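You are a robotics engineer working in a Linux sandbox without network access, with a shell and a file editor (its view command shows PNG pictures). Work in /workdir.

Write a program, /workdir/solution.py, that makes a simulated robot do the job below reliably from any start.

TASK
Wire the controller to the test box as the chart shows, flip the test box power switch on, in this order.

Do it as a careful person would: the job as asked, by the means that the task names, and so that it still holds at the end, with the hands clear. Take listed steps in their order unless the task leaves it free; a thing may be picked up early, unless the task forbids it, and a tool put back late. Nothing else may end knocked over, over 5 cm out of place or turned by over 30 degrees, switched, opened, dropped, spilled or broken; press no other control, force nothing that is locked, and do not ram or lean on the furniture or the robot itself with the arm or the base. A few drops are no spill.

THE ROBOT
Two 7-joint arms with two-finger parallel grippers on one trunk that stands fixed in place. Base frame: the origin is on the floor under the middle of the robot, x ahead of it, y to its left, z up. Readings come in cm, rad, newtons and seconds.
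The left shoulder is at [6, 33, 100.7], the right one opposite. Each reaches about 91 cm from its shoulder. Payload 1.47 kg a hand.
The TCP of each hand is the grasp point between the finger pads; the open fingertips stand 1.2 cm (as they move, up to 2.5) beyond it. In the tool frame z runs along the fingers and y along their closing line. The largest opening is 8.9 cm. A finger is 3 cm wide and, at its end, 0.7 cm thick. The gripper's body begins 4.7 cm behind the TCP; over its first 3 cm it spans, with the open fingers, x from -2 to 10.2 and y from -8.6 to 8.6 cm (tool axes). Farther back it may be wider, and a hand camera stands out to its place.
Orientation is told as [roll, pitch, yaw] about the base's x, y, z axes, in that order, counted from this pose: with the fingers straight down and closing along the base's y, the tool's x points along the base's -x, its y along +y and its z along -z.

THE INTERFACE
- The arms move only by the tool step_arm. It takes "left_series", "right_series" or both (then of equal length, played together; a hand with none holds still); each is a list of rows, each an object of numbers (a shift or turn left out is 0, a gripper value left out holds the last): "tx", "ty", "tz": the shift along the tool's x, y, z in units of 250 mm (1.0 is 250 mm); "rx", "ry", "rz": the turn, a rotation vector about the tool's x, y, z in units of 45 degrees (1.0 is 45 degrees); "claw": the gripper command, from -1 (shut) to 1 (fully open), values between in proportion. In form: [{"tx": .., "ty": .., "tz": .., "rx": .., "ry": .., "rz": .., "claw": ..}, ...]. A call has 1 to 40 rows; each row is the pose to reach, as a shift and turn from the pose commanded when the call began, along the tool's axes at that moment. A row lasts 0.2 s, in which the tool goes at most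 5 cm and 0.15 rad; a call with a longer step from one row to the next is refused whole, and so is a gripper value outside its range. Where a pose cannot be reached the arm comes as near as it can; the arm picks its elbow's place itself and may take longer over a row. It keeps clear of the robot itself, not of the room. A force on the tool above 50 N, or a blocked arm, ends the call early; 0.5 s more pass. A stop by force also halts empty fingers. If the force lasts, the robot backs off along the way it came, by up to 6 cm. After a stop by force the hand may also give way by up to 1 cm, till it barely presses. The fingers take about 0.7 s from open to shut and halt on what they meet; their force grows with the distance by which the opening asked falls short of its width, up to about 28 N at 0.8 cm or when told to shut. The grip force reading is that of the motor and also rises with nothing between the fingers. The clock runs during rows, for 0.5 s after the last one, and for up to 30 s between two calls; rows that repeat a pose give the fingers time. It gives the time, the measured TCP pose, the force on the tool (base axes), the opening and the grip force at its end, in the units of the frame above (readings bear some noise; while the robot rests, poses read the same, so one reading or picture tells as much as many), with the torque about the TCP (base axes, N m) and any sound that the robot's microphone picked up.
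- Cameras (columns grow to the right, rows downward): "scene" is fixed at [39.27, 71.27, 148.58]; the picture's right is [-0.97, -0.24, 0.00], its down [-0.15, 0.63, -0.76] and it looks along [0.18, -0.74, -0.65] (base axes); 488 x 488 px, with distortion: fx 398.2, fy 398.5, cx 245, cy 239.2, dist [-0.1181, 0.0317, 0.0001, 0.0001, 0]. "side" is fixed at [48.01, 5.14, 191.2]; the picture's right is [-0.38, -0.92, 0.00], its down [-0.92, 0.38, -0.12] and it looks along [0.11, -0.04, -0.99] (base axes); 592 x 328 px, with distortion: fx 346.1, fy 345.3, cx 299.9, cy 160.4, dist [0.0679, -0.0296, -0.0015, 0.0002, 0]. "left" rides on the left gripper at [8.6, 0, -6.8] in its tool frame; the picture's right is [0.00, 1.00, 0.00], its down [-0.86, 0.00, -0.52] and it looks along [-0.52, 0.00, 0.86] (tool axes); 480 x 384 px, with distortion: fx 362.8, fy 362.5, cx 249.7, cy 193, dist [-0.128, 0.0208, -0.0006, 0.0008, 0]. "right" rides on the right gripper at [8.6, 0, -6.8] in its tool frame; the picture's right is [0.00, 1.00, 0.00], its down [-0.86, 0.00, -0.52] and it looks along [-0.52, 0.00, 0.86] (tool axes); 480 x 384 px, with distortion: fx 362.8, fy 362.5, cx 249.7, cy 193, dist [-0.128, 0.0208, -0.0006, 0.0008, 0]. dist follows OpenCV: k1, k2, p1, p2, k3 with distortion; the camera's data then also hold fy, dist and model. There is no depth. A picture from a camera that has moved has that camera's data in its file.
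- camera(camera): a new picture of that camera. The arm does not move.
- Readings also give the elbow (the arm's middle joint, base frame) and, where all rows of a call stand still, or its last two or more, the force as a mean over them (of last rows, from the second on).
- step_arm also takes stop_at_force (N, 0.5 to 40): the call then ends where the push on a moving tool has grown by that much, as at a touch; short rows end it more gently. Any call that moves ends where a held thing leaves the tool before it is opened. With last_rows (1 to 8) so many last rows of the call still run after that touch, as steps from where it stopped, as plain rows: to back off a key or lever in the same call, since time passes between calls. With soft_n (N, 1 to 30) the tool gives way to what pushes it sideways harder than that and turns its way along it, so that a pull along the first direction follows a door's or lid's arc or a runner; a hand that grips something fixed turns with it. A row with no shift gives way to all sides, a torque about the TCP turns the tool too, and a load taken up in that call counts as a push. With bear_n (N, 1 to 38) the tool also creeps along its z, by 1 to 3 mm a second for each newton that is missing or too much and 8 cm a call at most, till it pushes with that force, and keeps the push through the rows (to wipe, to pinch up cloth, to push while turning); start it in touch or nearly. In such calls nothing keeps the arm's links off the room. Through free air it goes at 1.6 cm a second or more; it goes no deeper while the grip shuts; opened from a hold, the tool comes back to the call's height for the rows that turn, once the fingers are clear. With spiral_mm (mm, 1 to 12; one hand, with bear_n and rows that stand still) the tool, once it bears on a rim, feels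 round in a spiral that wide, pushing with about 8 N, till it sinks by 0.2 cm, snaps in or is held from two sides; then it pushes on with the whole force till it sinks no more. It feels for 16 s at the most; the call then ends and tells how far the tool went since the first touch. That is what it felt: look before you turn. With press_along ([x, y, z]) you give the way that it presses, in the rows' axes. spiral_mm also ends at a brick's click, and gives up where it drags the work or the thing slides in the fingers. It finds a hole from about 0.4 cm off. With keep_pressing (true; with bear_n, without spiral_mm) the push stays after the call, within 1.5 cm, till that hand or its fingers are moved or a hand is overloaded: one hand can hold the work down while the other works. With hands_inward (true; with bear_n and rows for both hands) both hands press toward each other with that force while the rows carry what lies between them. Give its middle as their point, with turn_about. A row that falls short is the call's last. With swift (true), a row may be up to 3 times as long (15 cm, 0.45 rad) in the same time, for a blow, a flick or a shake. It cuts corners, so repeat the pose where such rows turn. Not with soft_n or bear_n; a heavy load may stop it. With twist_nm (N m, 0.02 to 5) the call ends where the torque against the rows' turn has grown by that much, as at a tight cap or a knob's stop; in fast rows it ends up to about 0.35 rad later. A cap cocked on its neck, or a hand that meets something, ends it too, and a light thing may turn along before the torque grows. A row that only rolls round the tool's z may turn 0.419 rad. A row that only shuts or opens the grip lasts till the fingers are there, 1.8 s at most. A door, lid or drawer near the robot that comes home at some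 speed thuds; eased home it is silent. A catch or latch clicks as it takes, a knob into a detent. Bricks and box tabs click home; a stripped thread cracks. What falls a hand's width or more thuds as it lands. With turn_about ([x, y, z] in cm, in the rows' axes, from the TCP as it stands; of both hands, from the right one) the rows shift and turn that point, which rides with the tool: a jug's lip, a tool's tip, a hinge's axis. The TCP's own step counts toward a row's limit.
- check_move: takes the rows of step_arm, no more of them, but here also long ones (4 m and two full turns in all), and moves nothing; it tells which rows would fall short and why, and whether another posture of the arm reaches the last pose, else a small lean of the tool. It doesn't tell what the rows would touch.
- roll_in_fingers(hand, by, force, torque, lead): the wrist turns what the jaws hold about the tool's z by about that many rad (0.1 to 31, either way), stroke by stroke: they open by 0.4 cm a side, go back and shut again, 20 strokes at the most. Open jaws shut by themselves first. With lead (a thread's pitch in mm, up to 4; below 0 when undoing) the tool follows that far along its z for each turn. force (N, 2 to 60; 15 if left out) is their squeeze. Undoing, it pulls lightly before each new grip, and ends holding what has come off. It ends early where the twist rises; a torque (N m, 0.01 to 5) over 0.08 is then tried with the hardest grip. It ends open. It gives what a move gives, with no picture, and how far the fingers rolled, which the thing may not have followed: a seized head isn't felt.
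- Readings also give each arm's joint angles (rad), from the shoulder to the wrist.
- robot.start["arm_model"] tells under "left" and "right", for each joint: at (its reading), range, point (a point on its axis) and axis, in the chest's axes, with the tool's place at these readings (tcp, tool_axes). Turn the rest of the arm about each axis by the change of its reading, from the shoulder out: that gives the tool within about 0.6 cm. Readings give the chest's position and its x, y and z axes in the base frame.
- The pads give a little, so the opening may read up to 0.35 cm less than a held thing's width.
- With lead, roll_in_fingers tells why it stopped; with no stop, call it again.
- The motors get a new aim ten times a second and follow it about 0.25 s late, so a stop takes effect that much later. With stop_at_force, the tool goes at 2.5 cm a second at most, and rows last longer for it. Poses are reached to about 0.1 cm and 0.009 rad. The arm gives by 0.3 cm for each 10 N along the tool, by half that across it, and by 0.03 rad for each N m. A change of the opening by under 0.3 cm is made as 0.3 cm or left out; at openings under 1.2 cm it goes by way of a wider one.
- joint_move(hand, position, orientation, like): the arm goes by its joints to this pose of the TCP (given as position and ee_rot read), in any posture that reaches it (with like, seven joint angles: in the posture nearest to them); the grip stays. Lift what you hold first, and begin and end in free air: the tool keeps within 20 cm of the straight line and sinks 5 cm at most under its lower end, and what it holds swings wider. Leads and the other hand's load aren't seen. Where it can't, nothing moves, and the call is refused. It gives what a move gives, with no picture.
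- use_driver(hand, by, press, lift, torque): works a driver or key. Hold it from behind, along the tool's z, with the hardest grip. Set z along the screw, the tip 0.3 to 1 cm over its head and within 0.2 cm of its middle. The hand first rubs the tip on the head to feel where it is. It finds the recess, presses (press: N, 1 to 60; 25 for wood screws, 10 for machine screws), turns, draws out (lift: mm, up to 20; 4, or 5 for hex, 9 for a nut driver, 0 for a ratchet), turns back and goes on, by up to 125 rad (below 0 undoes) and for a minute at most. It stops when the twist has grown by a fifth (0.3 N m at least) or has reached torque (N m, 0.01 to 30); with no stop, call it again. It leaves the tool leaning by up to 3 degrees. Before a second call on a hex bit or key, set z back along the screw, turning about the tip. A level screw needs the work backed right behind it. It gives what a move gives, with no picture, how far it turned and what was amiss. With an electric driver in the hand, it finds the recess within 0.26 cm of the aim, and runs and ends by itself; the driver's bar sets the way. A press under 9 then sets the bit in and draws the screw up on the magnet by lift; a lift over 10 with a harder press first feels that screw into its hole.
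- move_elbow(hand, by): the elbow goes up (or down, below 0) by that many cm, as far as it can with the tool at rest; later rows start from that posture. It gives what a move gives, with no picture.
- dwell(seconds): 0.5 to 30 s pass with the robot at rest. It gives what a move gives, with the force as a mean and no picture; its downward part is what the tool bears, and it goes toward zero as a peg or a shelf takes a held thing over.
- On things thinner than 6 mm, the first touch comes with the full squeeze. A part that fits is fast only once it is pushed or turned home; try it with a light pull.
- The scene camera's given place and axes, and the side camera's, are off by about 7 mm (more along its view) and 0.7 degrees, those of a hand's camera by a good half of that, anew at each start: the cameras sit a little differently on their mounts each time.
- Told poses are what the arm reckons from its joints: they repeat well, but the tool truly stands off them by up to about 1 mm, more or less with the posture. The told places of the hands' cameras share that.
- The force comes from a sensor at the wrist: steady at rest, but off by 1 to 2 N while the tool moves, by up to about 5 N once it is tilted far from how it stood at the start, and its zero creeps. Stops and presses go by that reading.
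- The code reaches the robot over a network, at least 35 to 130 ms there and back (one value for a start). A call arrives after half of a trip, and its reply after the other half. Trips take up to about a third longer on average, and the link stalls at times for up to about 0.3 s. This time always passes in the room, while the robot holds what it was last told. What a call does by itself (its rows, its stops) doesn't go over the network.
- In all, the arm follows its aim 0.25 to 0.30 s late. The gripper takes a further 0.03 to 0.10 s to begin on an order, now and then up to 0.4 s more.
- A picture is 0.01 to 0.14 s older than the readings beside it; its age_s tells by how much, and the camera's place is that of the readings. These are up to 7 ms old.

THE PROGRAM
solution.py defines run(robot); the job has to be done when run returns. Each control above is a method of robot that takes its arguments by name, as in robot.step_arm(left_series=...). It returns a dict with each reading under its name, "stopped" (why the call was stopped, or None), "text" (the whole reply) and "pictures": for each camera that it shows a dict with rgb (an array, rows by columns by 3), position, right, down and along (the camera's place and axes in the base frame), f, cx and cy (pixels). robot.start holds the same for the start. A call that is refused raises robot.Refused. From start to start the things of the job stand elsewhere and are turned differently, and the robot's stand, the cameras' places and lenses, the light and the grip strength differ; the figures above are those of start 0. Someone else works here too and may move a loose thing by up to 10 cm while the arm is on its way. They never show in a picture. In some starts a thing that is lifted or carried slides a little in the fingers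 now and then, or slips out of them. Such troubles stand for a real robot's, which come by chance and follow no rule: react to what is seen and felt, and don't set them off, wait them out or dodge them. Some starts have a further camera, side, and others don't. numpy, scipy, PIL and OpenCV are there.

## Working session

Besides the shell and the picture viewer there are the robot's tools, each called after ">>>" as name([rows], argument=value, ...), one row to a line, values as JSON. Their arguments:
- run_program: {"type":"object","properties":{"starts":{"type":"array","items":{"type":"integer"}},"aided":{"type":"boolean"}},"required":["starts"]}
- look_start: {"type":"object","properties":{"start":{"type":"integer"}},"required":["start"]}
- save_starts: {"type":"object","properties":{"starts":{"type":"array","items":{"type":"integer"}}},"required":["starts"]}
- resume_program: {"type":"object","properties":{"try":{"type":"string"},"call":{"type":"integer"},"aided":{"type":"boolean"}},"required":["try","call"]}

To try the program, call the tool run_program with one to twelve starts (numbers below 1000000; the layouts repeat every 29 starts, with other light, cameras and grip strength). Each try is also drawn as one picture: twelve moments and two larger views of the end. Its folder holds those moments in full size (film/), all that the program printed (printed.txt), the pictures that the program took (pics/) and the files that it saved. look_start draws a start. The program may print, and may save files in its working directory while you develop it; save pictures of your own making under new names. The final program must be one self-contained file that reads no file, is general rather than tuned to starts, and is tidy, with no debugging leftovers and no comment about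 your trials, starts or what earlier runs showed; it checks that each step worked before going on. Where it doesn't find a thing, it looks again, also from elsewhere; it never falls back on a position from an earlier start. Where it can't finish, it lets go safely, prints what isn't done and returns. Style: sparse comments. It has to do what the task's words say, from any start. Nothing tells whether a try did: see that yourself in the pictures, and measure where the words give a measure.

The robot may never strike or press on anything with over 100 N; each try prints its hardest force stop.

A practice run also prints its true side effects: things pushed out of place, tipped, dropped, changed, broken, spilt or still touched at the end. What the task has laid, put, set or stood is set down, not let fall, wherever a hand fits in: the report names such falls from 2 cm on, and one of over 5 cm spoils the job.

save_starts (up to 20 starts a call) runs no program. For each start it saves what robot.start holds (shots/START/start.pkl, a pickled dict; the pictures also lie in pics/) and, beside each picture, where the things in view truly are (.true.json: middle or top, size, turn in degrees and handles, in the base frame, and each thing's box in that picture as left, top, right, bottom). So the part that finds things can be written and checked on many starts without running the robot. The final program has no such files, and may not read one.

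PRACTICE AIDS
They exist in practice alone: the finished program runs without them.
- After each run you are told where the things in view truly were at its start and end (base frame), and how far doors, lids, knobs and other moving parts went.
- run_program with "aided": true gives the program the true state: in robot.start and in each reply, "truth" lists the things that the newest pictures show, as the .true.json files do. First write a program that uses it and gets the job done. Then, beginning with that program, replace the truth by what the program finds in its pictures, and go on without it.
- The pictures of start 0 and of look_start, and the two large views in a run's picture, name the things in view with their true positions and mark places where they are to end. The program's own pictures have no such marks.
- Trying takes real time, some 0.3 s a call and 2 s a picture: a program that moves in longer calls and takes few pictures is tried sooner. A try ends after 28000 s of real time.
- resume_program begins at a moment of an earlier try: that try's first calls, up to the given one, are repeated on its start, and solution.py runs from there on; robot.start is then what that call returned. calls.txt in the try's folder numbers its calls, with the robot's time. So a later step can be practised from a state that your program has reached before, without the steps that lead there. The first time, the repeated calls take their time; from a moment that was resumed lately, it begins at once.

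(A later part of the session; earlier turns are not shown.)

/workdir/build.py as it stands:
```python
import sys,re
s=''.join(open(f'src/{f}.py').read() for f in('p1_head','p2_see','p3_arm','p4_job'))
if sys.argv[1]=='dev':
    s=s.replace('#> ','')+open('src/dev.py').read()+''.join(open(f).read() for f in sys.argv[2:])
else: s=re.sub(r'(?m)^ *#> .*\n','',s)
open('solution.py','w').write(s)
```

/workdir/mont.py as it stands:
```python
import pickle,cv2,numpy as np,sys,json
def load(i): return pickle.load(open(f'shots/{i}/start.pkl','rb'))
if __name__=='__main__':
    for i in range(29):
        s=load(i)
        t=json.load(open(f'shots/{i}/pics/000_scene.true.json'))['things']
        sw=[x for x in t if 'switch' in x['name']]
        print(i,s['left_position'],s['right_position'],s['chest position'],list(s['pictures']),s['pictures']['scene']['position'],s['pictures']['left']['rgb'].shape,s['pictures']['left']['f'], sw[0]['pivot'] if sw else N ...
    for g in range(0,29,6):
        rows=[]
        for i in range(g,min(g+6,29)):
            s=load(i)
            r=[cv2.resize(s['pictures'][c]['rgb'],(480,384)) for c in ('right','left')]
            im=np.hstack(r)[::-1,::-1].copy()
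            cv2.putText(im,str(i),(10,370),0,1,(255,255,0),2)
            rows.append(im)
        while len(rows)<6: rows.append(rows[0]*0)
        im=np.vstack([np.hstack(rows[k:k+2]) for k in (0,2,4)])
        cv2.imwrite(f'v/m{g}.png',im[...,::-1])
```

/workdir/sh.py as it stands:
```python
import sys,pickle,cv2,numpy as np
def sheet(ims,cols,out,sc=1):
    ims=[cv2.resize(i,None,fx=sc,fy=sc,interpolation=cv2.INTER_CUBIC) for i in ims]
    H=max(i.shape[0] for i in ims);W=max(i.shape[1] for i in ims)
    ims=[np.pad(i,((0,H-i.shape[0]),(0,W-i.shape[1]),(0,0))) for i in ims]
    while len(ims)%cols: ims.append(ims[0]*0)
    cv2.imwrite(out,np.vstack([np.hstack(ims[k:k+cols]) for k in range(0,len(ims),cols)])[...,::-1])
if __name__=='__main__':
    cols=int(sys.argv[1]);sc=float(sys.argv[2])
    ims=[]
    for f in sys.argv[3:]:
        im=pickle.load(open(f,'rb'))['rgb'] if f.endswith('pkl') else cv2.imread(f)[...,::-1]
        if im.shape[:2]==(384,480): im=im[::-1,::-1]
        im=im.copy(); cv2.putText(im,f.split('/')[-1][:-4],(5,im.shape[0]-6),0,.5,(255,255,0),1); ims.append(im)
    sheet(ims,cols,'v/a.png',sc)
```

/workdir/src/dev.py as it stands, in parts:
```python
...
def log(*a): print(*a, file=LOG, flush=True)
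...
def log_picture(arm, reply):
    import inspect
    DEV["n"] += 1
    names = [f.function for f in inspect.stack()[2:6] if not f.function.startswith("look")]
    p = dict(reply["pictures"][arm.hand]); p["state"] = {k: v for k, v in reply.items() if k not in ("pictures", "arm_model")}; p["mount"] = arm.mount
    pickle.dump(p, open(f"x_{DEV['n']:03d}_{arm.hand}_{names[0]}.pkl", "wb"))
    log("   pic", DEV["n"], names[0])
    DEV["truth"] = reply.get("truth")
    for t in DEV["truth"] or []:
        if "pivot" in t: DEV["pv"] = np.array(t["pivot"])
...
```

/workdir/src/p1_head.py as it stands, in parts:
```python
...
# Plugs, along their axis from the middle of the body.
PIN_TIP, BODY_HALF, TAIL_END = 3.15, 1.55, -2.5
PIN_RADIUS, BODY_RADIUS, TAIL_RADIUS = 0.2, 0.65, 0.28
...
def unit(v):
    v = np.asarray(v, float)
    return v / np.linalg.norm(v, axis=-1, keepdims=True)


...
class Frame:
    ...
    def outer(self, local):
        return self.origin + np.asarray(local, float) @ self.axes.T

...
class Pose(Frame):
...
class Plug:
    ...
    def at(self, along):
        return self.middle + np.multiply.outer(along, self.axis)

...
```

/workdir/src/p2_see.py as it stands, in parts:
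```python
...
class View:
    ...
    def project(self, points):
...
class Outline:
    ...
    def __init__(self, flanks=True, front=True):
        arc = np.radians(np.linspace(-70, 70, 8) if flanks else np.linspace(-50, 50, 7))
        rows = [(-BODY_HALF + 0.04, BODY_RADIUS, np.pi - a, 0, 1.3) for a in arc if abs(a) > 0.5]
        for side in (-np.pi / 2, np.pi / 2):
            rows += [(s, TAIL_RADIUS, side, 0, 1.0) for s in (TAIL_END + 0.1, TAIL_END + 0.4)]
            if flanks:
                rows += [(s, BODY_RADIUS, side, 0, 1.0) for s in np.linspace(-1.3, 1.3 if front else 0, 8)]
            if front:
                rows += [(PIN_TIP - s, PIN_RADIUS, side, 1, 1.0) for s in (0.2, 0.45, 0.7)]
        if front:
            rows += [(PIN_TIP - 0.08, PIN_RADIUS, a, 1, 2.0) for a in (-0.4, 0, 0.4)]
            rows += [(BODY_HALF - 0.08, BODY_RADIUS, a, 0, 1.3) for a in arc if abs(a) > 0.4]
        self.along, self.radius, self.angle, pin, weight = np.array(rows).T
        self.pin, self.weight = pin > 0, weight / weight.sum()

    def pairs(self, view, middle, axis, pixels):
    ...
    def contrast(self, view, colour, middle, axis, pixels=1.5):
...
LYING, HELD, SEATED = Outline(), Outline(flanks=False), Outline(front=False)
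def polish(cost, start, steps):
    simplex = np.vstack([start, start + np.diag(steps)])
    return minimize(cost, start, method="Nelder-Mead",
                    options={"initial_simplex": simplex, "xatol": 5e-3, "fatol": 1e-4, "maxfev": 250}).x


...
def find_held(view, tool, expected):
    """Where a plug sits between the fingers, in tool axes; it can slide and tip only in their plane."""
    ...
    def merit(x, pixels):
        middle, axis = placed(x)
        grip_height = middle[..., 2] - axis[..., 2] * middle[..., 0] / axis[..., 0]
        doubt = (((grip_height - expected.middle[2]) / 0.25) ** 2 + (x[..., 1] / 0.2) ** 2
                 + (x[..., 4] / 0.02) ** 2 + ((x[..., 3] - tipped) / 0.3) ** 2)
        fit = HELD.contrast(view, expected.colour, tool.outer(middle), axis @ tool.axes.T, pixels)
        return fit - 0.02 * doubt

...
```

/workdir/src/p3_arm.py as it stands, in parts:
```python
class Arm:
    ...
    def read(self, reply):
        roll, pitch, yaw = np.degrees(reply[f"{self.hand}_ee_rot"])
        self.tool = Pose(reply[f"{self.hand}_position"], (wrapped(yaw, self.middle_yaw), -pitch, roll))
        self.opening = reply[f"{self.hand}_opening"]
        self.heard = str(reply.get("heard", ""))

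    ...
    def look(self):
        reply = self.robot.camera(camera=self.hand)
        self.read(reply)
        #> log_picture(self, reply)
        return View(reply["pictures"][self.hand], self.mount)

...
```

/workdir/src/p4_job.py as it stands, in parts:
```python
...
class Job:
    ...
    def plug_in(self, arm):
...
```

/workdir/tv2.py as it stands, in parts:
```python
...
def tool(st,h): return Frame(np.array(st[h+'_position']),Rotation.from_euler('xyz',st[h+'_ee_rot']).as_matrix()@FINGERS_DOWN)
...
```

>>> run_program(starts=[0,4,11,26], aided=true)

```text
start 0: the program crashed; ended at 9 s after 4 calls; force stops 0; side effects: none; picture: runs/010_start0/film.png
truly, at the start (base frame, cm): blue lead middle [51.1, -16.7, 74.3]; blue plug middle [46.4, 14.0, 74.6], turned -172.0 degrees; blue plug middle [56.2, -47.2, 74.6], turned -171.0 degrees; red lead middle [46.6, 2.5, 74.3]; red plug middle [44.6, 33.5, 74.6], turned -176.0 degrees; red plug middle [48.1, -28.6, 74.6], turned -179.0 degrees; yellow lead middle [56.1, 3.4, 74.3]; yellow plug middle [60.0, 34.3, 74.6], turned 172.0 degrees; yellow plug middle [52.0, -27.4, 74.7], turned 169.0 degrees; black lead middle [51.9, -5.5, 74.4]; black plug middle [55.6, 25.1, 74.6], turned 174.0 degrees; black plug middle [48.8, -36.0, 74.6], turned 177.0 degrees; green lead middle [59.9, -7.9, 74.3]; green plug middle [61.7, 22.7, 74.6], turned 163.0 degrees; green plug middle [60.8, -38.8, 74.6], turned -178.0 degrees; test box power switch middle [71.5, -16.0, 84.2], turned to 0.0 degrees (shut 0.0, open 90.0)
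truly, at the end (base frame, cm): blue lead middle [51.1, -16.7, 74.3]; blue plug middle [46.4, 14.0, 74.6], turned -172.0 degrees; blue plug middle [56.2, -47.2, 74.6], turned -171.0 degrees; red lead middle [46.6, 2.5, 74.3]; red plug middle [44.6, 33.5, 74.6], turned -176.0 degrees; red plug middle [48.1, -28.6, 74.6], turned -179.0 degrees; yellow lead middle [56.1, 3.4, 74.3]; yellow plug middle [60.0, 34.3, 74.6], turned 172.0 degrees; yellow plug middle [52.0, -27.4, 74.7], turned 169.0 degrees; black lead middle [51.9, -5.5, 74.4]; black plug middle [55.6, 25.1, 74.6], turned 174.0 degrees; black plug middle [48.8, -36.0, 74.6], turned 177.0 degrees; green lead middle [59.9, -7.9, 74.3]; green plug middle [61.7, 22.7, 74.6], turned 163.0 degrees; green plug middle [60.8, -38.8, 74.6], turned -178.0 degrees; test box power switch middle [71.5, -16.0, 84.2], turned to 0.0 degrees (shut 0.0, open 90.0)
truly, parts that move: test box power switch turns from 0 (shut) to 90 (open) degrees: 0 at the start, 0 to 0 on the way, 0 at the end
Traceback (most recent call last):
  File "solution.py", line 1004, in run
    job.run()
    ~~~~~~~^^
  File "solution.py", line 611, in run
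    self.locate_boxes()
    ~~~~~~~~~~~~~~~~~^^
  File "solution.py", line 631, in locate_boxes
    if box and self.calibrate(arm, box):
               ~~~~~~~~~~~~~~^^^^^^^^^^
  File "solution.py", line 651, in calibrate
    view = arm.look_at(box.origin, distance, angles)
  File "solution.py", line 573, in look_at
    return self.look_past_fingers()
           ~~~~~~~~~~~~~~~~~~~~~~^^
  File "solution.py", line 564, in look_past_fingers
    view = self.look()
  File "solution.py", line 559, in look
    self.read(reply)
    ~~~~~~~~~^^^^^^^
  File "solution.py", line 493, in read
    roll, pitch, yaw = np.degrees(reply[f"{self.hand}_ee_rot"])
                                  ~~~~~^^^^^^^^^^^^^^^^^^^^^^^
KeyError: 'left_ee_rot'

start 4: the program crashed; ended at 9 s after 4 calls; force stops 0; side effects: none; picture: runs/010_start4/film.png
truly, at the start (base frame, cm): blue lead middle [52.2, -13.3, 74.4]; blue plug middle [46.2, 17.0, 74.7], turned -173.0 degrees; blue plug middle [56.3, -43.7, 74.6], turned -171.0 degrees; red lead middle [47.3, -10.0, 74.5]; red plug middle [50.2, 19.7, 74.7], turned 177.0 degrees; red plug middle [44.4, -39.9, 74.6], turned 176.0 degrees; yellow lead middle [48.8, 0.3, 74.4]; yellow plug middle [50.8, 31.2, 74.7], turned 174.0 degrees; yellow plug middle [47.0, -30.5, 74.7], turned 179.0 degrees; black lead middle [53.1, 9.2, 74.3]; black plug middle [48.4, 39.9, 74.6], turned -172.0 degrees; black plug middle [57.8, -21.5, 74.6], turned -171.0 degrees; green lead middle [59.9, -1.4, 74.3]; green plug middle [61.5, 29.7, 74.6], turned 177.0 degrees; green plug middle [58.3, -32.4, 74.6], turned 177.0 degrees; test box power switch middle [71.5, -11.0, 84.2], turned to 0.0 degrees (shut 0.0, open 90.0)
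truly, at the end (base frame, cm): blue lead middle [52.2, -13.3, 74.4]; blue plug middle [46.2, 17.0, 74.7], turned -173.0 degrees; blue plug middle [56.3, -43.7, 74.6], turned -171.0 degrees; red lead middle [47.3, -10.0, 74.5]; red plug middle [50.2, 19.7, 74.7], turned 177.0 degrees; red plug middle [44.4, -39.9, 74.6], turned 176.0 degrees; yellow lead middle [48.8, 0.3, 74.4]; yellow plug middle [50.8, 31.2, 74.7], turned 174.0 degrees; yellow plug middle [47.0, -30.5, 74.7], turned 179.0 degrees; black lead middle [53.1, 9.2, 74.3]; black plug middle [48.4, 39.9, 74.6], turned -172.0 degrees; black plug middle [57.8, -21.5, 74.6], turned -171.0 degrees; green lead middle [59.9, -1.4, 74.3]; green plug middle [61.5, 29.7, 74.6], turned 177.0 degrees; green plug middle [58.3, -32.4, 74.6], turned 177.0 degrees; test box power switch middle [71.5, -11.0, 84.2], turned to 0.0 degrees (shut 0.0, open 90.0)
truly, parts that move: test box power switch turns from 0 (shut) to 90 (open) degrees: 0 at the start, 0 to 0 on the way, 0 at the end
Traceback (most recent call last):
  File "solution.py", line 1004, in run
    job.run()
    ~~~~~~~^^
  File "solution.py", line 611, in run
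    self.locate_boxes()
    ~~~~~~~~~~~~~~~~~^^
  File "solution.py", line 631, in locate_boxes
    if box and self.calibrate(arm, box):
               ~~~~~~~~~~~~~~^^^^^^^^^^
  File "solution.py", line 651, in calibrate
    view = arm.look_at(box.origin, distance, angles)
  File "solution.py", line 573, in look_at
    return self.look_past_fingers()
           ~~~~~~~~~~~~~~~~~~~~~~^^
  File "solution.py", line 564, in look_past_fingers
    view = self.look()
  File "solution.py", line 559, in look
    self.read(reply)
    ~~~~~~~~~^^^^^^^
  File "solution.py", line 493, in read
    roll, pitch, yaw = np.degrees(reply[f"{self.hand}_ee_rot"])
                                  ~~~~~^^^^^^^^^^^^^^^^^^^^^^^
KeyError: 'left_ee_rot'

start 11: the program crashed; ended at 8 s after 4 calls; force stops 0; side effects: none; picture: runs/010_start11/film.png
truly, at the start (base frame, cm): blue lead middle [33.3, -12.5, 74.3]; blue plug middle [34.0, 18.6, 74.6], turned 179.0 degrees; blue plug middle [32.4, -43.6, 74.6], turned 178.0 degrees; red lead middle [36.4, 2.7, 74.3]; red plug middle [33.5, 33.7, 74.6], turned -175.0 degrees; red plug middle [39.3, -28.3, 74.6], turned -175.0 degrees; yellow lead middle [54.6, -17.9, 74.3]; yellow plug middle [54.9, 13.2, 74.6], turned 176.0 degrees; yellow plug middle [57.0, -48.8, 74.6], turned -176.0 degrees; black lead middle [50.3, -8.1, 74.3]; black plug middle [46.2, 22.7, 74.6], turned -172.0 degrees; black plug middle [54.4, -39.0, 74.6], turned -172.0 degrees; green lead middle [52.6, 0.4, 74.3]; green plug middle [53.0, 31.6, 74.6], turned 179.0 degrees; green plug middle [52.1, -30.7, 74.7], turned 176.0 degrees; test box power switch middle [61.5, -16.0, 84.2], turned to 0.0 degrees (shut 0.0, open 90.0)
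truly, at the end (base frame, cm): blue lead middle [33.3, -12.5, 74.3]; blue plug middle [34.0, 18.6, 74.6], turned 179.0 degrees; blue plug middle [32.4, -43.6, 74.6], turned 178.0 degrees; red lead middle [36.4, 2.7, 74.3]; red plug middle [33.5, 33.7, 74.6], turned -175.0 degrees; red plug middle [39.3, -28.3, 74.6], turned -175.0 degrees; yellow lead middle [54.6, -17.9, 74.3]; yellow plug middle [54.9, 13.2, 74.6], turned 176.0 degrees; yellow plug middle [57.0, -48.8, 74.6], turned -176.0 degrees; black lead middle [50.3, -8.1, 74.3]; black plug middle [46.2, 22.7, 74.6], turned -172.0 degrees; black plug middle [54.4, -39.0, 74.6], turned -172.0 degrees; green lead middle [52.6, 0.4, 74.3]; green plug middle [53.0, 31.6, 74.6], turned 179.0 degrees; green plug middle [52.1, -30.7, 74.7], turned 176.0 degrees; test box power switch middle [61.5, -16.0, 84.2], turned to 0.0 degrees (shut 0.0, open 90.0)
truly, parts that move: test box power switch turns from 0 (shut) to 90 (open) degrees: 0 at the start, 0 to 0 on the way, 0 at the end
Traceback (most recent call last):
  File "solution.py", line 1004, in run
    job.run()
    ~~~~~~~^^
  File "solution.py", line 611, in run
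    self.locate_boxes()
    ~~~~~~~~~~~~~~~~~^^
  File "solution.py", line 631, in locate_boxes
    if box and self.calibrate(arm, box):
               ~~~~~~~~~~~~~~^^^^^^^^^^
  File "solution.py", line 651, in calibrate
    view = arm.look_at(box.origin, distance, angles)
  File "solution.py", line 573, in look_at
    return self.look_past_fingers()
           ~~~~~~~~~~~~~~~~~~~~~~^^
  File "solution.py", line 564, in look_past_fingers
    view = self.look()
  File "solution.py", line 559, in look
    self.read(reply)
    ~~~~~~~~~^^^^^^^
  File "solution.py", line 493, in read
    roll, pitch, yaw = np.degrees(reply[f"{self.hand}_ee_rot"])
                                  ~~~~~^^^^^^^^^^^^^^^^^^^^^^^
KeyError: 'left_ee_rot'

start 26: the program crashed; ended at 9 s after 4 calls; force stops 0; side effects: none; picture: runs/010_start26/film.png
truly, at the start (base frame, cm): blue lead middle [46.4, -11.2, 74.3]; blue plug middle [43.9, 19.8, 74.6], turned -175.0 degrees; blue plug middle [48.9, -42.2, 74.6], turned -175.0 degrees; red lead middle [53.8, 15.2, 74.4]; red plug middle [53.5, 46.3, 74.6], turned -179.0 degrees; red plug middle [57.0, -15.4, 74.7], turned -163.0 degrees; yellow lead middle [53.3, -5.4, 74.3]; yellow plug middle [49.8, 25.4, 74.6], turned -169.0 degrees; yellow plug middle [54.4, -36.5, 74.6], turned -179.0 degrees; black lead middle [58.5, 5.7, 74.3]; black plug middle [54.7, 36.5, 74.6], turned -172.0 degrees; black plug middle [64.2, -24.5, 74.7], turned -160.0 degrees; green lead middle [62.3, -7.2, 74.3]; green plug middle [62.7, 23.7, 74.6], turned 180.0 degrees; green plug middle [62.4, -37.9, 74.6], turned -175.0 degrees; test box power switch middle [71.5, -11.0, 84.2], turned to 0.0 degrees (shut 0.0, open 90.0)
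truly, at the end (base frame, cm): blue lead middle [46.4, -11.2, 74.3]; blue plug middle [43.9, 19.8, 74.6], turned -175.0 degrees; blue plug middle [48.9, -42.2, 74.6], turned -175.0 degrees; red lead middle [53.8, 15.2, 74.4]; red plug middle [53.5, 46.3, 74.6], turned -179.0 degrees; red plug middle [57.0, -15.4, 74.7], turned -163.0 degrees; yellow lead middle [53.3, -5.4, 74.3]; yellow plug middle [49.8, 25.4, 74.6], turned -169.0 degrees; yellow plug middle [54.4, -36.5, 74.6], turned -179.0 degrees; black lead middle [58.5, 5.7, 74.3]; black plug middle [54.7, 36.5, 74.6], turned -172.0 degrees; black plug middle [64.2, -24.5, 74.7], turned -160.0 degrees; green lead middle [62.3, -7.2, 74.3]; green plug middle [62.7, 23.7, 74.6], turned 180.0 degrees; green plug middle [62.4, -37.9, 74.6], turned -175.0 degrees; test box power switch middle [71.5, -11.0, 84.2], turned to 0.0 degrees (shut 0.0, open 90.0)
truly, parts that move: test box power switch turns from 0 (shut) to 90 (open) degrees: 0 at the start, 0 to 0 on the way, 0 at the end
Traceback (most recent call last):
  File "solution.py", line 1004, in run
    job.run()
    ~~~~~~~^^
  File "solution.py", line 611, in run
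    self.locate_boxes()
    ~~~~~~~~~~~~~~~~~^^
  File "solution.py", line 631, in locate_boxes
    if box and self.calibrate(arm, box):
               ~~~~~~~~~~~~~~^^^^^^^^^^
  File "solution.py", line 651, in calibrate
    view = arm.look_at(box.origin, distance, angles)
  File "solution.py", line 573, in look_at
    return self.look_past_fingers()
           ~~~~~~~~~~~~~~~~~~~~~~^^
  File "solution.py", line 564, in look_past_fingers
    view = self.look()
  File "solution.py", line 559, in look
    self.read(reply)
    ~~~~~~~~~^^^^^^^
  File "solution.py", line 493, in read
    roll, pitch, yaw = np.degrees(reply[f"{self.hand}_ee_rot"])
                                  ~~~~~^^^^^^^^^^^^^^^^^^^^^^^
KeyError: 'left_ee_rot'
```

```bash
cd /workdir && python3 - <<'EOF'
s=open('src/p3_arm.py').read()
s=s.replace('''        reply = self.robot.camera(camera=self.hand)
        self.read(reply)
''','''        reply = self.robot.camera(camera=self.hand)
''')
open('src/p3_arm.py','w').write(s)
s=open('src/dev.py').read()
s=s.replace('''p["mount"] = arm.mount''','''p["mount"] = arm.mount; p["tool"] = (arm.tool.origin, arm.tool.angles); p["opening"] = arm.opening; p["held"] = arm.held and (arm.held.colour, arm.held.middle, arm.held.axis)''')
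s+='''
_run = run
def run(robot):
    import traceback
    try: _run(robot)
    except Exception: log(traceback.format_exc()); print("CRASH", traceback.format_exc().splitlines()[-1])
'''
open('src/dev.py','w').write(s)
EOF
python3 build.py dev; wc -l src/*.py
```

```text
   47 src/dev.py
  178 src/p1_head.py
  301 src/p2_see.py
   97 src/p3_arm.py
  431 src/p4_job.py
 1054 total
```

>>> run_program(starts=[0], aided=true)

```text
start 0: the program ran to its end; ended at 498 s after 242 calls; force stops 0; side effects: none; picture: runs/011_start0/film.png
truly, at the start (base frame, cm): blue lead middle [51.1, -16.7, 74.3]; blue plug middle [46.4, 14.0, 74.6], turned -172.0 degrees; blue plug middle [56.2, -47.2, 74.6], turned -171.0 degrees; red lead middle [46.6, 2.5, 74.3]; red plug middle [44.6, 33.5, 74.6], turned -176.0 degrees; red plug middle [48.1, -28.6, 74.6], turned -179.0 degrees; yellow lead middle [56.1, 3.4, 74.3]; yellow plug middle [60.0, 34.3, 74.6], turned 172.0 degrees; yellow plug middle [52.0, -27.4, 74.7], turned 169.0 degrees; black lead middle [51.9, -5.5, 74.4]; black plug middle [55.6, 25.1, 74.6], turned 174.0 degrees; black plug middle [48.8, -36.0, 74.6], turned 177.0 degrees; green lead middle [59.9, -7.9, 74.3]; green plug middle [61.7, 22.7, 74.6], turned 163.0 degrees; green plug middle [60.8, -38.8, 74.6], turned -178.0 degrees; test box power switch middle [71.5, -16.0, 84.2], turned to 0.0 degrees (shut 0.0, open 90.0)
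truly, at the end (base frame, cm): blue lead middle [50.6, -11.3, 75.5]; blue plug middle [64.8, 1.6, 78.5], turned 90.0 degrees; blue plug middle [64.8, -20.0, 78.5], turned -90.0 degrees; red lead middle [53.7, -5.0, 76.2]; red plug middle [64.8, 18.4, 78.5], turned 90.0 degrees; red plug middle [64.8, -24.2, 78.5], turned -90.0 degrees; yellow lead middle [55.4, -5.0, 76.0]; yellow plug middle [64.8, 10.0, 78.5], turned 90.0 degrees; yellow plug middle [64.8, -11.6, 78.5], turned -90.0 degrees; black lead middle [52.9, -8.3, 75.8]; black plug middle [64.8, 14.2, 78.5], turned 90.0 degrees; black plug middle [64.8, -28.4, 78.5], turned -90.0 degrees; green lead middle [56.2, -5.4, 76.0]; green plug middle [64.8, 5.8, 78.5], turned 90.0 degrees; green plug middle [64.8, -15.8, 78.5], turned -90.0 degrees; test box power switch middle [71.5, -16.0, 84.2], turned to 90.0 degrees (shut 0.0, open 90.0)
truly, parts that move: test box power switch turns from 0 (shut) to 90 (open) degrees: 0 at the start, 0 to 90 on the way, 90 at the end
```

```bash
cd /workdir; grep -E "BOX|HELD|AIM|==|seats|pointer|check|hover|grip " runs/011_start0/log.txt | sed 's/np.float64//g' | cut -c1-200 | head -90
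```

```text
BOX left [66.12 10.   78.4 ] 0.13 err [ 0.12  0.   -0.1 ] mount [0.1  0.45 0.04] [-0.03 -0.27 -0.25] [5, 5, 5, 5, 5, 5, 5] 0.3 0.1 0.2 0.1 0.2 0.3 0.3
BOX right [ 65.97 -20.01  78.45] 0.12 err [-0.03 -0.01 -0.05] mount [0.17 0.25 0.23] [-0.05 -0.15  0.13] [5, 5, 5, 5, 5, 4, 5] 0.2 0.3 0.2 0.1 0.3 0.2 0.1
check [61.55 22.43 77.25] [-17.26   4.     0.  ] every row is in reach
== chosen left blue
  PLUG hover plug left blue [46.65 13.63] 99 1.04 err [ 0.2  -0.02 -0.05] (-172.0, 90)
grip plug [46.75 13.   76.88] [98.71  2.    0.  ] 2.3 1.05
  HELD blue 0.9 was [-3.77  0.    2.5 ] 2.0 seen [-3.9  -0.06  2.55] 5.0 err [0.12 0.03 0.01] tilt -3.1 90
  AIM tip [-0.47  0.   -0.  ] true centre [-3.2  0.  -0.1] (90.0, 93)
== result left blue plug True
== chosen right yellow
  PLUG hover plug right yellow [ 52.03 -26.97] -100 0.96 err [-0.03  0.08 -0.1 ] (170.0, 90)
grip plug [ 52.14 -26.34  76.93] [-100.11    2.      0.  ] 2.3 0.34
  HELD yellow 0.97 was [-3.7   0.    2.47] 2.0 seen [-3.84 -0.03  2.58] 3.3 err [ 0.03 -0.05 -0.08] tilt -1.3 90
  AIM tip [-0.55  0.02  0.11] true centre [-3.4  0.   0.1] (-90.0, 91)
== result right yellow plug True
check [61.55 22.39 77.25] [-17.28   4.     0.  ] every row is in reach
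== chosen left yellow
  PLUG hover plug left yellow [59.41 33.34] 83 0.99 err [ 0.05 -0.01 -0.05] (173.0, 90)
grip plug [59.33 32.71 76.7 ] [82.72  2.    0.  ] 2.3 0.04
  HELD yellow 0.86 was [-3.69  0.    2.29] 1.9 seen [-3.86 -0.09  2.3 ] 4.0 err [ 0.07  0.   -0.08] tilt -2.1 90
  AIM tip [-0.5   0.05  0.06] true centre [-3.3  0.   0. ] (88.0, 92)
== result left yellow plug True
== chosen right green
  PLUG hover plug right green [ 60.81 -38.57] -88 1.01 err [ 0.02 -0.12  0.  ] (-178.0, 90)
grip plug [ 60.79 -37.94  76.75] [-88.48   2.     0.  ] 2.3 0.08
  HELD green 0.76 was [-3.71  0.    2.26] 2.1 seen [-3.68 -0.02  2.38] 3.8 err [ 0.05 -0.02 -0.06] tilt -1.6 90
  AIM tip [-0.49 -0.05 -0.02] true centre [-3.4  0.   0. ] (-90.0, 92)
== result right green plug True
== chosen left black
  PLUG hover plug left black [55.15 24.91] 83 0.97 err [ 0.09 -0.04 -0.05] (173.0, 90)
grip plug [55.07 24.28 76.7 ] [82.9  2.   0. ] 2.3 0.0
  HELD black 0.9 was [-3.68  0.    2.31] 2.0 seen [-4.17 -0.07  2.6 ] 4.3 err [ 0.46 -0.01 -0.27] tilt -2.2 90
  AIM tip [-0.53 -0.02 -0.05] true centre [-3.7  0.   0.1] (90.0, 92)
== result left black plug True
== chosen right blue
  PLUG hover plug right blue [ 56.16 -46.82] -89 0.95 err [-0.03  0.03  0.  ] (-179.0, 90)
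grip plug [ 56.15 -46.18  76.75] [-88.88   2.     0.  ] 2.3 0.11
  HELD blue 0.88 was [-3.72  0.    2.34] 2.1 seen [-3.74  0.01  2.41] 5.0 err [-0.02  0.04  0.07] tilt -2.7 90
  AIM tip [-0.5   0.02 -0.01] true centre [-3.2  0.  -0.1] (-90.0, 93)
== result right blue plug True
== chosen left red
  PLUG hover plug left red [44.71 33.01] 94 1.08 err [ 0.08  0.06 -0.05] (-176.0, 90)
grip plug [44.75 32.38 76.88] [93.84  2.    0.  ] 2.3 0.24
  HELD red 0.97 was [-3.66  0.    2.47] 1.9 seen [-3.87 -0.06  2.59] 4.0 err [ 0.23  0.   -0.15] tilt -2.1 90
  AIM tip [-0.56 -0.   -0.05] true centre [-3.4 -0.1  0. ] (90.0, 92)
== result left red plug True
== chosen right red
  PLUG hover plug right red [ 47.86 -27.87] -81 0.91 err [0.01 0.09 0.  ] (-171.0, 90)
grip plug [ 47.76 -27.24  76.93] [-80.92   2.     0.  ] 2.3 1.12
  HELD red 0.9 was [-3.7   0.    2.44] 2.0 seen [-3.72  0.    2.51] 6.1 err [ 0.   -0.04  0.06] tilt -4.1 89
  AIM tip [-0.44 -0.05 -0.03] true centre [-3.2  0.  -0.1] (-90.0, 94)
== result right red plug True
== chosen left green
  PLUG hover pinch left green [61.14 22.56] 100 1.04 err [ 0.08  0.11 -0.05] (-170.0, 90)
grip pinch [60.8  22.5  77.23] [9.88 8.   0.  ] 4.0 3.32
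== result left green pinch False
== chosen right black
  PLUG hover plug right black [ 48.81 -35.38] -90 0.99 err [0.01 0.07 0.  ] (180.0, 90)
grip plug [ 48.81 -34.74  76.75] [-90.42   2.     0.  ] 2.3 0.0
  HELD black 0.93 was [-3.69  0.    2.32] 2.0 seen [-4.01 -0.03  2.56] 5.1 err [ 0.25 -0.02 -0.19] tilt -3.2 90
  AIM tip [-0.55  0.04 -0.06] true centre [-3.6  0.1  0. ] (-90.0, 93)
== result right black plug True
== chosen left green
  PLUG hover plug left green [57.06 23.08] 111 0.99 err [ 0.14  0.01 -0.05] (-160.0, 90)
grip plug [57.29 22.49 76.7 ] [110.54   2.     0.  ] 2.3 0.0
  HELD green 0.77 was [-3.69  0.    2.27] 2.0 seen [-4.04 -0.07  2.45] 2.5 err [ 0.28  0.03 -0.22] tilt -0.5 90
  AIM tip [-0.47  0.01  0.02] true centre [-3.4  0.   0.2] (89.0, 91)
== result left green plug True
seats left {'red': (0.9771059665748542, 5.551115123125783e-17), 'black': (0.9044876175818685, -0.09999999999999998), 'yellow': (0.8951116298600067, 0.10000000000000003), 'green': (0.9675296060472942, 
seats right {'red': (0.961430193708955, 5.551115123125783e-17), 'black': (0.9730470532135999, -0.19999999999999998), 'yellow': (0.9404897147374188, 5.551115123125783e-17), 'green': (0.9373592305526459
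pointer 44.44444444444444 0.0
pointer -45.0 0.0
```

```bash
cd /workdir && cat > th.py <<'EOF'
from tv2 import *
from sh import sheet
def ld(f):
    p=pickle.load(open(f,'rb'));v=View(p,p['mount']);return p,v,Pose(*p['tool'])
def draw(p,v,tl,pl,O=HELD,sc=4,half=(45,75)):
    c=v.project(tl.outer(pl.at(.3)));im=cv2.getRectSubPix(p['rgb'],(2*half[0]+1,2*half[1]+1),tuple(map(float,c)));im=cv2.resize(im,None,fx=sc,fy=sc,interpolation=cv2.INTER_CUBIC)
    a,b=O.pairs(v,tl.outer(pl.middle),tl.axes@pl.axis,0.01)
    for q in v.project(a): cv2.circle(im,tuple(np.int32((q-c+half+.5)*sc)),2,(255,0,255),-1)
    return im[::-1,::-1]
if __name__=='__main__':
    F=sorted(glob.glob('runs/011_start0/x_*plug_in.pkl'))[0::2];ims=[]
    for f in F[:5]:
        p,v,tl=ld(f);e=Plug(*p['held']);ims.append(draw(p,v,tl,e))
    for f in F[:5]:
        p,v,tl=ld(f);e=Plug(*p['held']);ims.append(draw(p,v,tl,find_held(v,tl,e)))
    sheet(ims,5,'v/a.png',.8)
EOF
python3 th.py
```

```text
(no output)
```

View /workdir/v/a.png

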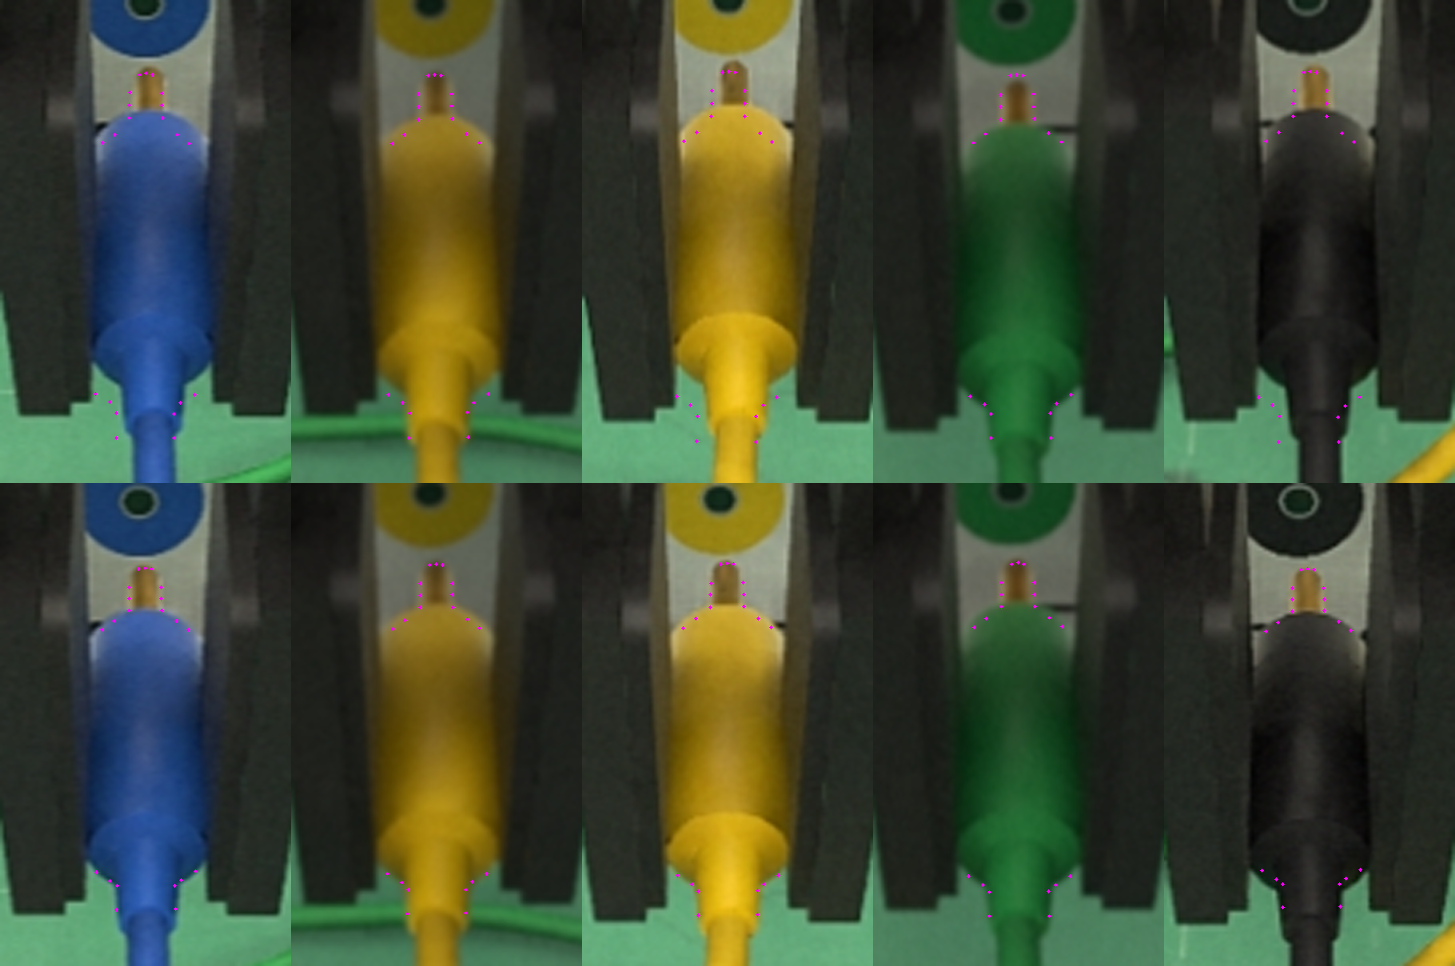

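```bash
cd /workdir && cat > th2.py <<'EOF'
from th import *
import copy
F=sorted(glob.glob('runs/011_start0/x_*plug_in.pkl'))[0::2]
for f in F:
    p,v,tl=ld(f);e=Plug(*p['held']);O=copy.deepcopy(HELD)
    fr=(O.radius==BODY_RADIUS)&(O.along>0);re=(O.radius==BODY_RADIUS)&(O.along<0)
    def cost(x,px):
        O.along=HELD.along+fr*x[0]+re*x[1]
        return -O.contrast(v,e.colour,tl.outer(e.at(x[2])+[0,x[3],0]),tl.axes@unit(e.axis+[0,x[4],0]),px)
    x=np.zeros(5)
    for px in (4,2.5,1.5,1.5): x=polish(lambda x:cost(x,px),x,[.1,.1,.1,.05,.01])
    print(e.colour,x.round(2),round(-cost(x,1.5),2))
EOF
python3 th2.py
```

```text
blue [ 0.19  0.19  0.09 -0.07 -0.  ] 0.83
yellow [ 0.11  0.16 -0.02 -0.   -0.01] 0.84
yellow [ 0.12  0.13  0.16 -0.1   0.  ] 0.83
green [-0.66  0.17 -0.19 -0.   -0.01] 0.73
black [ 0.23  0.33  0.09 -0.09  0.  ] 0.73
blue [ 0.17  0.2  -0.06  0.03 -0.01] 0.74
red [ 0.18  0.16  0.07 -0.06  0.  ] 0.86
red [ 0.27  0.27 -0.06  0.02 -0.  ] 0.77
black [ 0.2   0.33 -0.   -0.   -0.01] 0.74
green [-0.36  0.18  0.07 -0.06  0.01] 0.69
```

```bash
cd /workdir && sed -i 's/PIN_TIP, BODY_HALF, TAIL_END = 3.15, 1.55, -2.5/PIN_TIP, BODY_HALF, TAIL_END = 3.05, 1.55, -2.5/' src/p1_head.py && sed -i 's/(PIN_TIP - 0.08, PIN_RADIUS, a, 1, 2.0)/(PIN_TIP - 0.15, PIN_RADIUS, a, 1, 2.0)/; s/for s in (0.2, 0.45, 0.7)\]/for s in (0.2, 0.4, 0.6)]/; s|expected.middle\[2\]) / 0.25) \*\* 2|expected.middle[2]) / 0.15) ** 2|' src/p2_see.py && cat > th3.py <<'EOF'
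from th import *
np.set_printoptions(precision=2,suppress=True)
F=sorted(glob.glob('runs/011_start0/x_*plug_in.pkl'))[0::2]
for f in F:
    p,v,tl=ld(f);e=Plug(*p['held']);s=find_held(v,tl,e)
    t=min([t for t in p['state']['truth'] if t['name']==e.colour+' plug'],key=lambda t:np.linalg.norm(tl.origin-t['centre']))
    print(e.colour,round(s.score,2),tl.outer(s.at(.35))-t['centre'],round(np.degrees(np.arcsin((tl.axes@s.axis)[2])),1),t['tilt'])
EOF
python3 th3.py; grep -A14 "chosen left green" runs/011_start0/log.txt | head -26 | cut -c1-190; grep -A14 "pointer 44" runs/011_start0/log.txt | cut -c1-220
```

```text
blue 0.97 [ 0.28  0.03 -0.11] -0.3 90
yellow 0.99 [ 0.04 -0.05 -0.06] 0.1 90
yellow 0.95 [ 0.21 -0.   -0.21] 0.4 90
green 0.81 [ 0.09 -0.02 -0.08] -0.1 90
black 0.97 [ 0.4  -0.01 -0.18] -1.5 90
blue 0.9 [ 0.08  0.05 -0.  ] -0.7 90
red 0.99 [ 0.23  0.02 -0.13] -0.8 90
red 0.98 [ 0.18 -0.03 -0.08] -1.4 89
black 0.98 [ 0.32 -0.02 -0.23] -1.2 90
green 0.81 [ 0.22  0.03 -0.11] 0.3 90
== chosen left green
      l 363.4 [60.81 22.45 84.7 ] [10.1  8.   0. ] [0.3, 0.0, 0.5] 4.0
   pic 56 pick
  PLUG hover pinch left green [61.14 22.56] 100 1.04 err [ 0.08  0.11 -0.05] (-170.0, 90)
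grip pinch [60.8  22.5  77.23] [9.88 8.   0.  ] 4.0 3.32
      l 364.7 [60.79 22.48 82.22] [9.6 8.  0. ] [0.7, -0.1, 0.3] 4.0
      l 367.1 [60.84 22.44 78.15] [9.5 8.  0. ] [0.2, 0.5, 0.5] 4.0
      l 370.1 [60.87 22.52 77.28] [10.1  8.   0. ] [0.1, 0.0, 1.2] 4.0 stopped in row 12 (left hand): the force on the tool changed by as much as was asked; the commanded pose now l
      l 371.3 [60.8  22.48 77.38] [10.   8.  -0.1] [-0.8, 0.6, 3.1] 3.16
   pic 57 pick
set down [56.74 22.95 77.38] [0.26 8.02 0.  ]
      l 374.6 [56.73 22.97 79.57] [0.  8.1 0.1] [0.1, 0.4, 0.2] 3.16
      l 376.8 [56.68 23.   77.46] [0.  8.1 0.1] [0.5, 0.3, 0.4] 3.16
   pic 58 set_down
      l 377.9 [56.68 22.99 77.47] [0.  8.1 0.1] [0.5, 0.4, 0.6] 4.0
--
== chosen left green
      l 420.9 [57.28 22.52 84.19] [110.2   2.1   0.1] [0.2, 0.3, 0.5] 2.27
   pic 65 pick
  PLUG hover plug left green [57.06 23.08] 111 0.99 err [ 0.14  0.01 -0.05] (-160.0, 90)
grip plug [57.29 22.49 76.7 ] [110.54   2.     0.  ] 2.3 0.0
      l 422.1 [57.24 22.43 81.7 ] [110.8   2.1   0.2] [0.5, 0.2, 0.3] 2.27
      l 424.6 [57.23 22.45 77.65] [110.8   2.1   0.2] [0.6, 0.5, 0.3] 2.27
      l 426.4 [57.28 22.51 76.67] [110.3   2.    0.1] [0.4, 0.2, 0.4] 2.27
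      l 427.4 [57.3  22.51 76.69] [110.3   2.    0.1] [0.5, 0.3, 0.6] 1.27
   pic 66 pick
pointer 44.44444444444444 0.0
      r 477.5 [ 71.43 -15.98  89.5 ] [-135.5   -0.     0.1] [0.3, 0.2, 0.5] 2.57
      r 479.6 [ 71.47 -15.96  86.42] [-135.5   -0.     0.1] [0.4, 0.0, 0.0] 2.57
      r 480.6 [ 71.47 -15.96  86.43] [-135.4   -0.     0.1] [0.3, 0.1, 0.0] 1.24
      r 487.8 [ 71.48 -16.05  86.52] [-230.7   -0.    -0.3] [0.2, 0.1, 0.6] 1.27 heard: click stopped in row 33 (right hand): the torque grew by the amount asked; the commanded pose is now the measured on
      r 488.8 [ 71.49 -16.05  86.52] [-230.8   -0.    -0.3] [0.1, -0.1, 0.5] 2.59
      r 490.6 [ 71.46 -16.02  92.54] [-230.8   -0.    -0.3] [0.1, -0.1, 0.1] 2.59
      r 491.6 [ 71.48 -15.99  92.44] [-225.2    0.2    0.2] [0.1, -0.1, 0.3] 2.59
   pic 72 switch_on
pointer -45.0 0.0
      r 493.7 [ 71.44 -16.01 100.37] [-225.3    0.2    0.1] [0.1, 0.0, 0.3] 2.59
      l 497.5 [ 40.06  41.99 103.98] [29.8  0.4  0.2] [0.4, 0.6, 0.2] 8.88
      r 498.3 [ 71.36 -16.02 100.76] [-225.2    0.2    0. ] [0.0, -0.2, 0.0] 2.59
```

```bash
cd /workdir && tail -3 runs/011_start0/log.txt | cut -c1-400; grep -c . runs/011_start0/log.txt; grep -v "sank and bears" runs/011_start0/log.txt | grep -E "stopped|short" | cut -c1-200; tail -3 runs/011_start0/calls.txt | cut -c1-200
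```

```text
      r 493.7 [ 71.44 -16.01 100.37] [-225.3    0.2    0.1] [0.1, 0.0, 0.3] 2.59
      l 497.5 [ 40.06  41.99 103.98] [29.8  0.4  0.2] [0.4, 0.6, 0.2] 8.88
      r 498.3 [ 71.36 -16.02 100.76] [-225.2    0.2    0. ] [0.0, -0.2, 0.0] 2.59
344
      l 370.1 [60.87 22.52 77.28] [10.1  8.   0. ] [0.1, 0.0, 1.2] 4.0 stopped in row 12 (left hand): the force on the tool changed by as much as was asked; the commanded pose now l
      r 487.8 [ 71.48 -16.05  86.52] [-230.7   -0.    -0.3] [0.2, 0.1, 0.6] 1.27 heard: click stopped in row 33 (right hand): the torque grew by the amount asked; the commanded pose is now the measure
240 493.7 s step_arm
241 497.5 s step_arm
242 498.3 s step_arm
```

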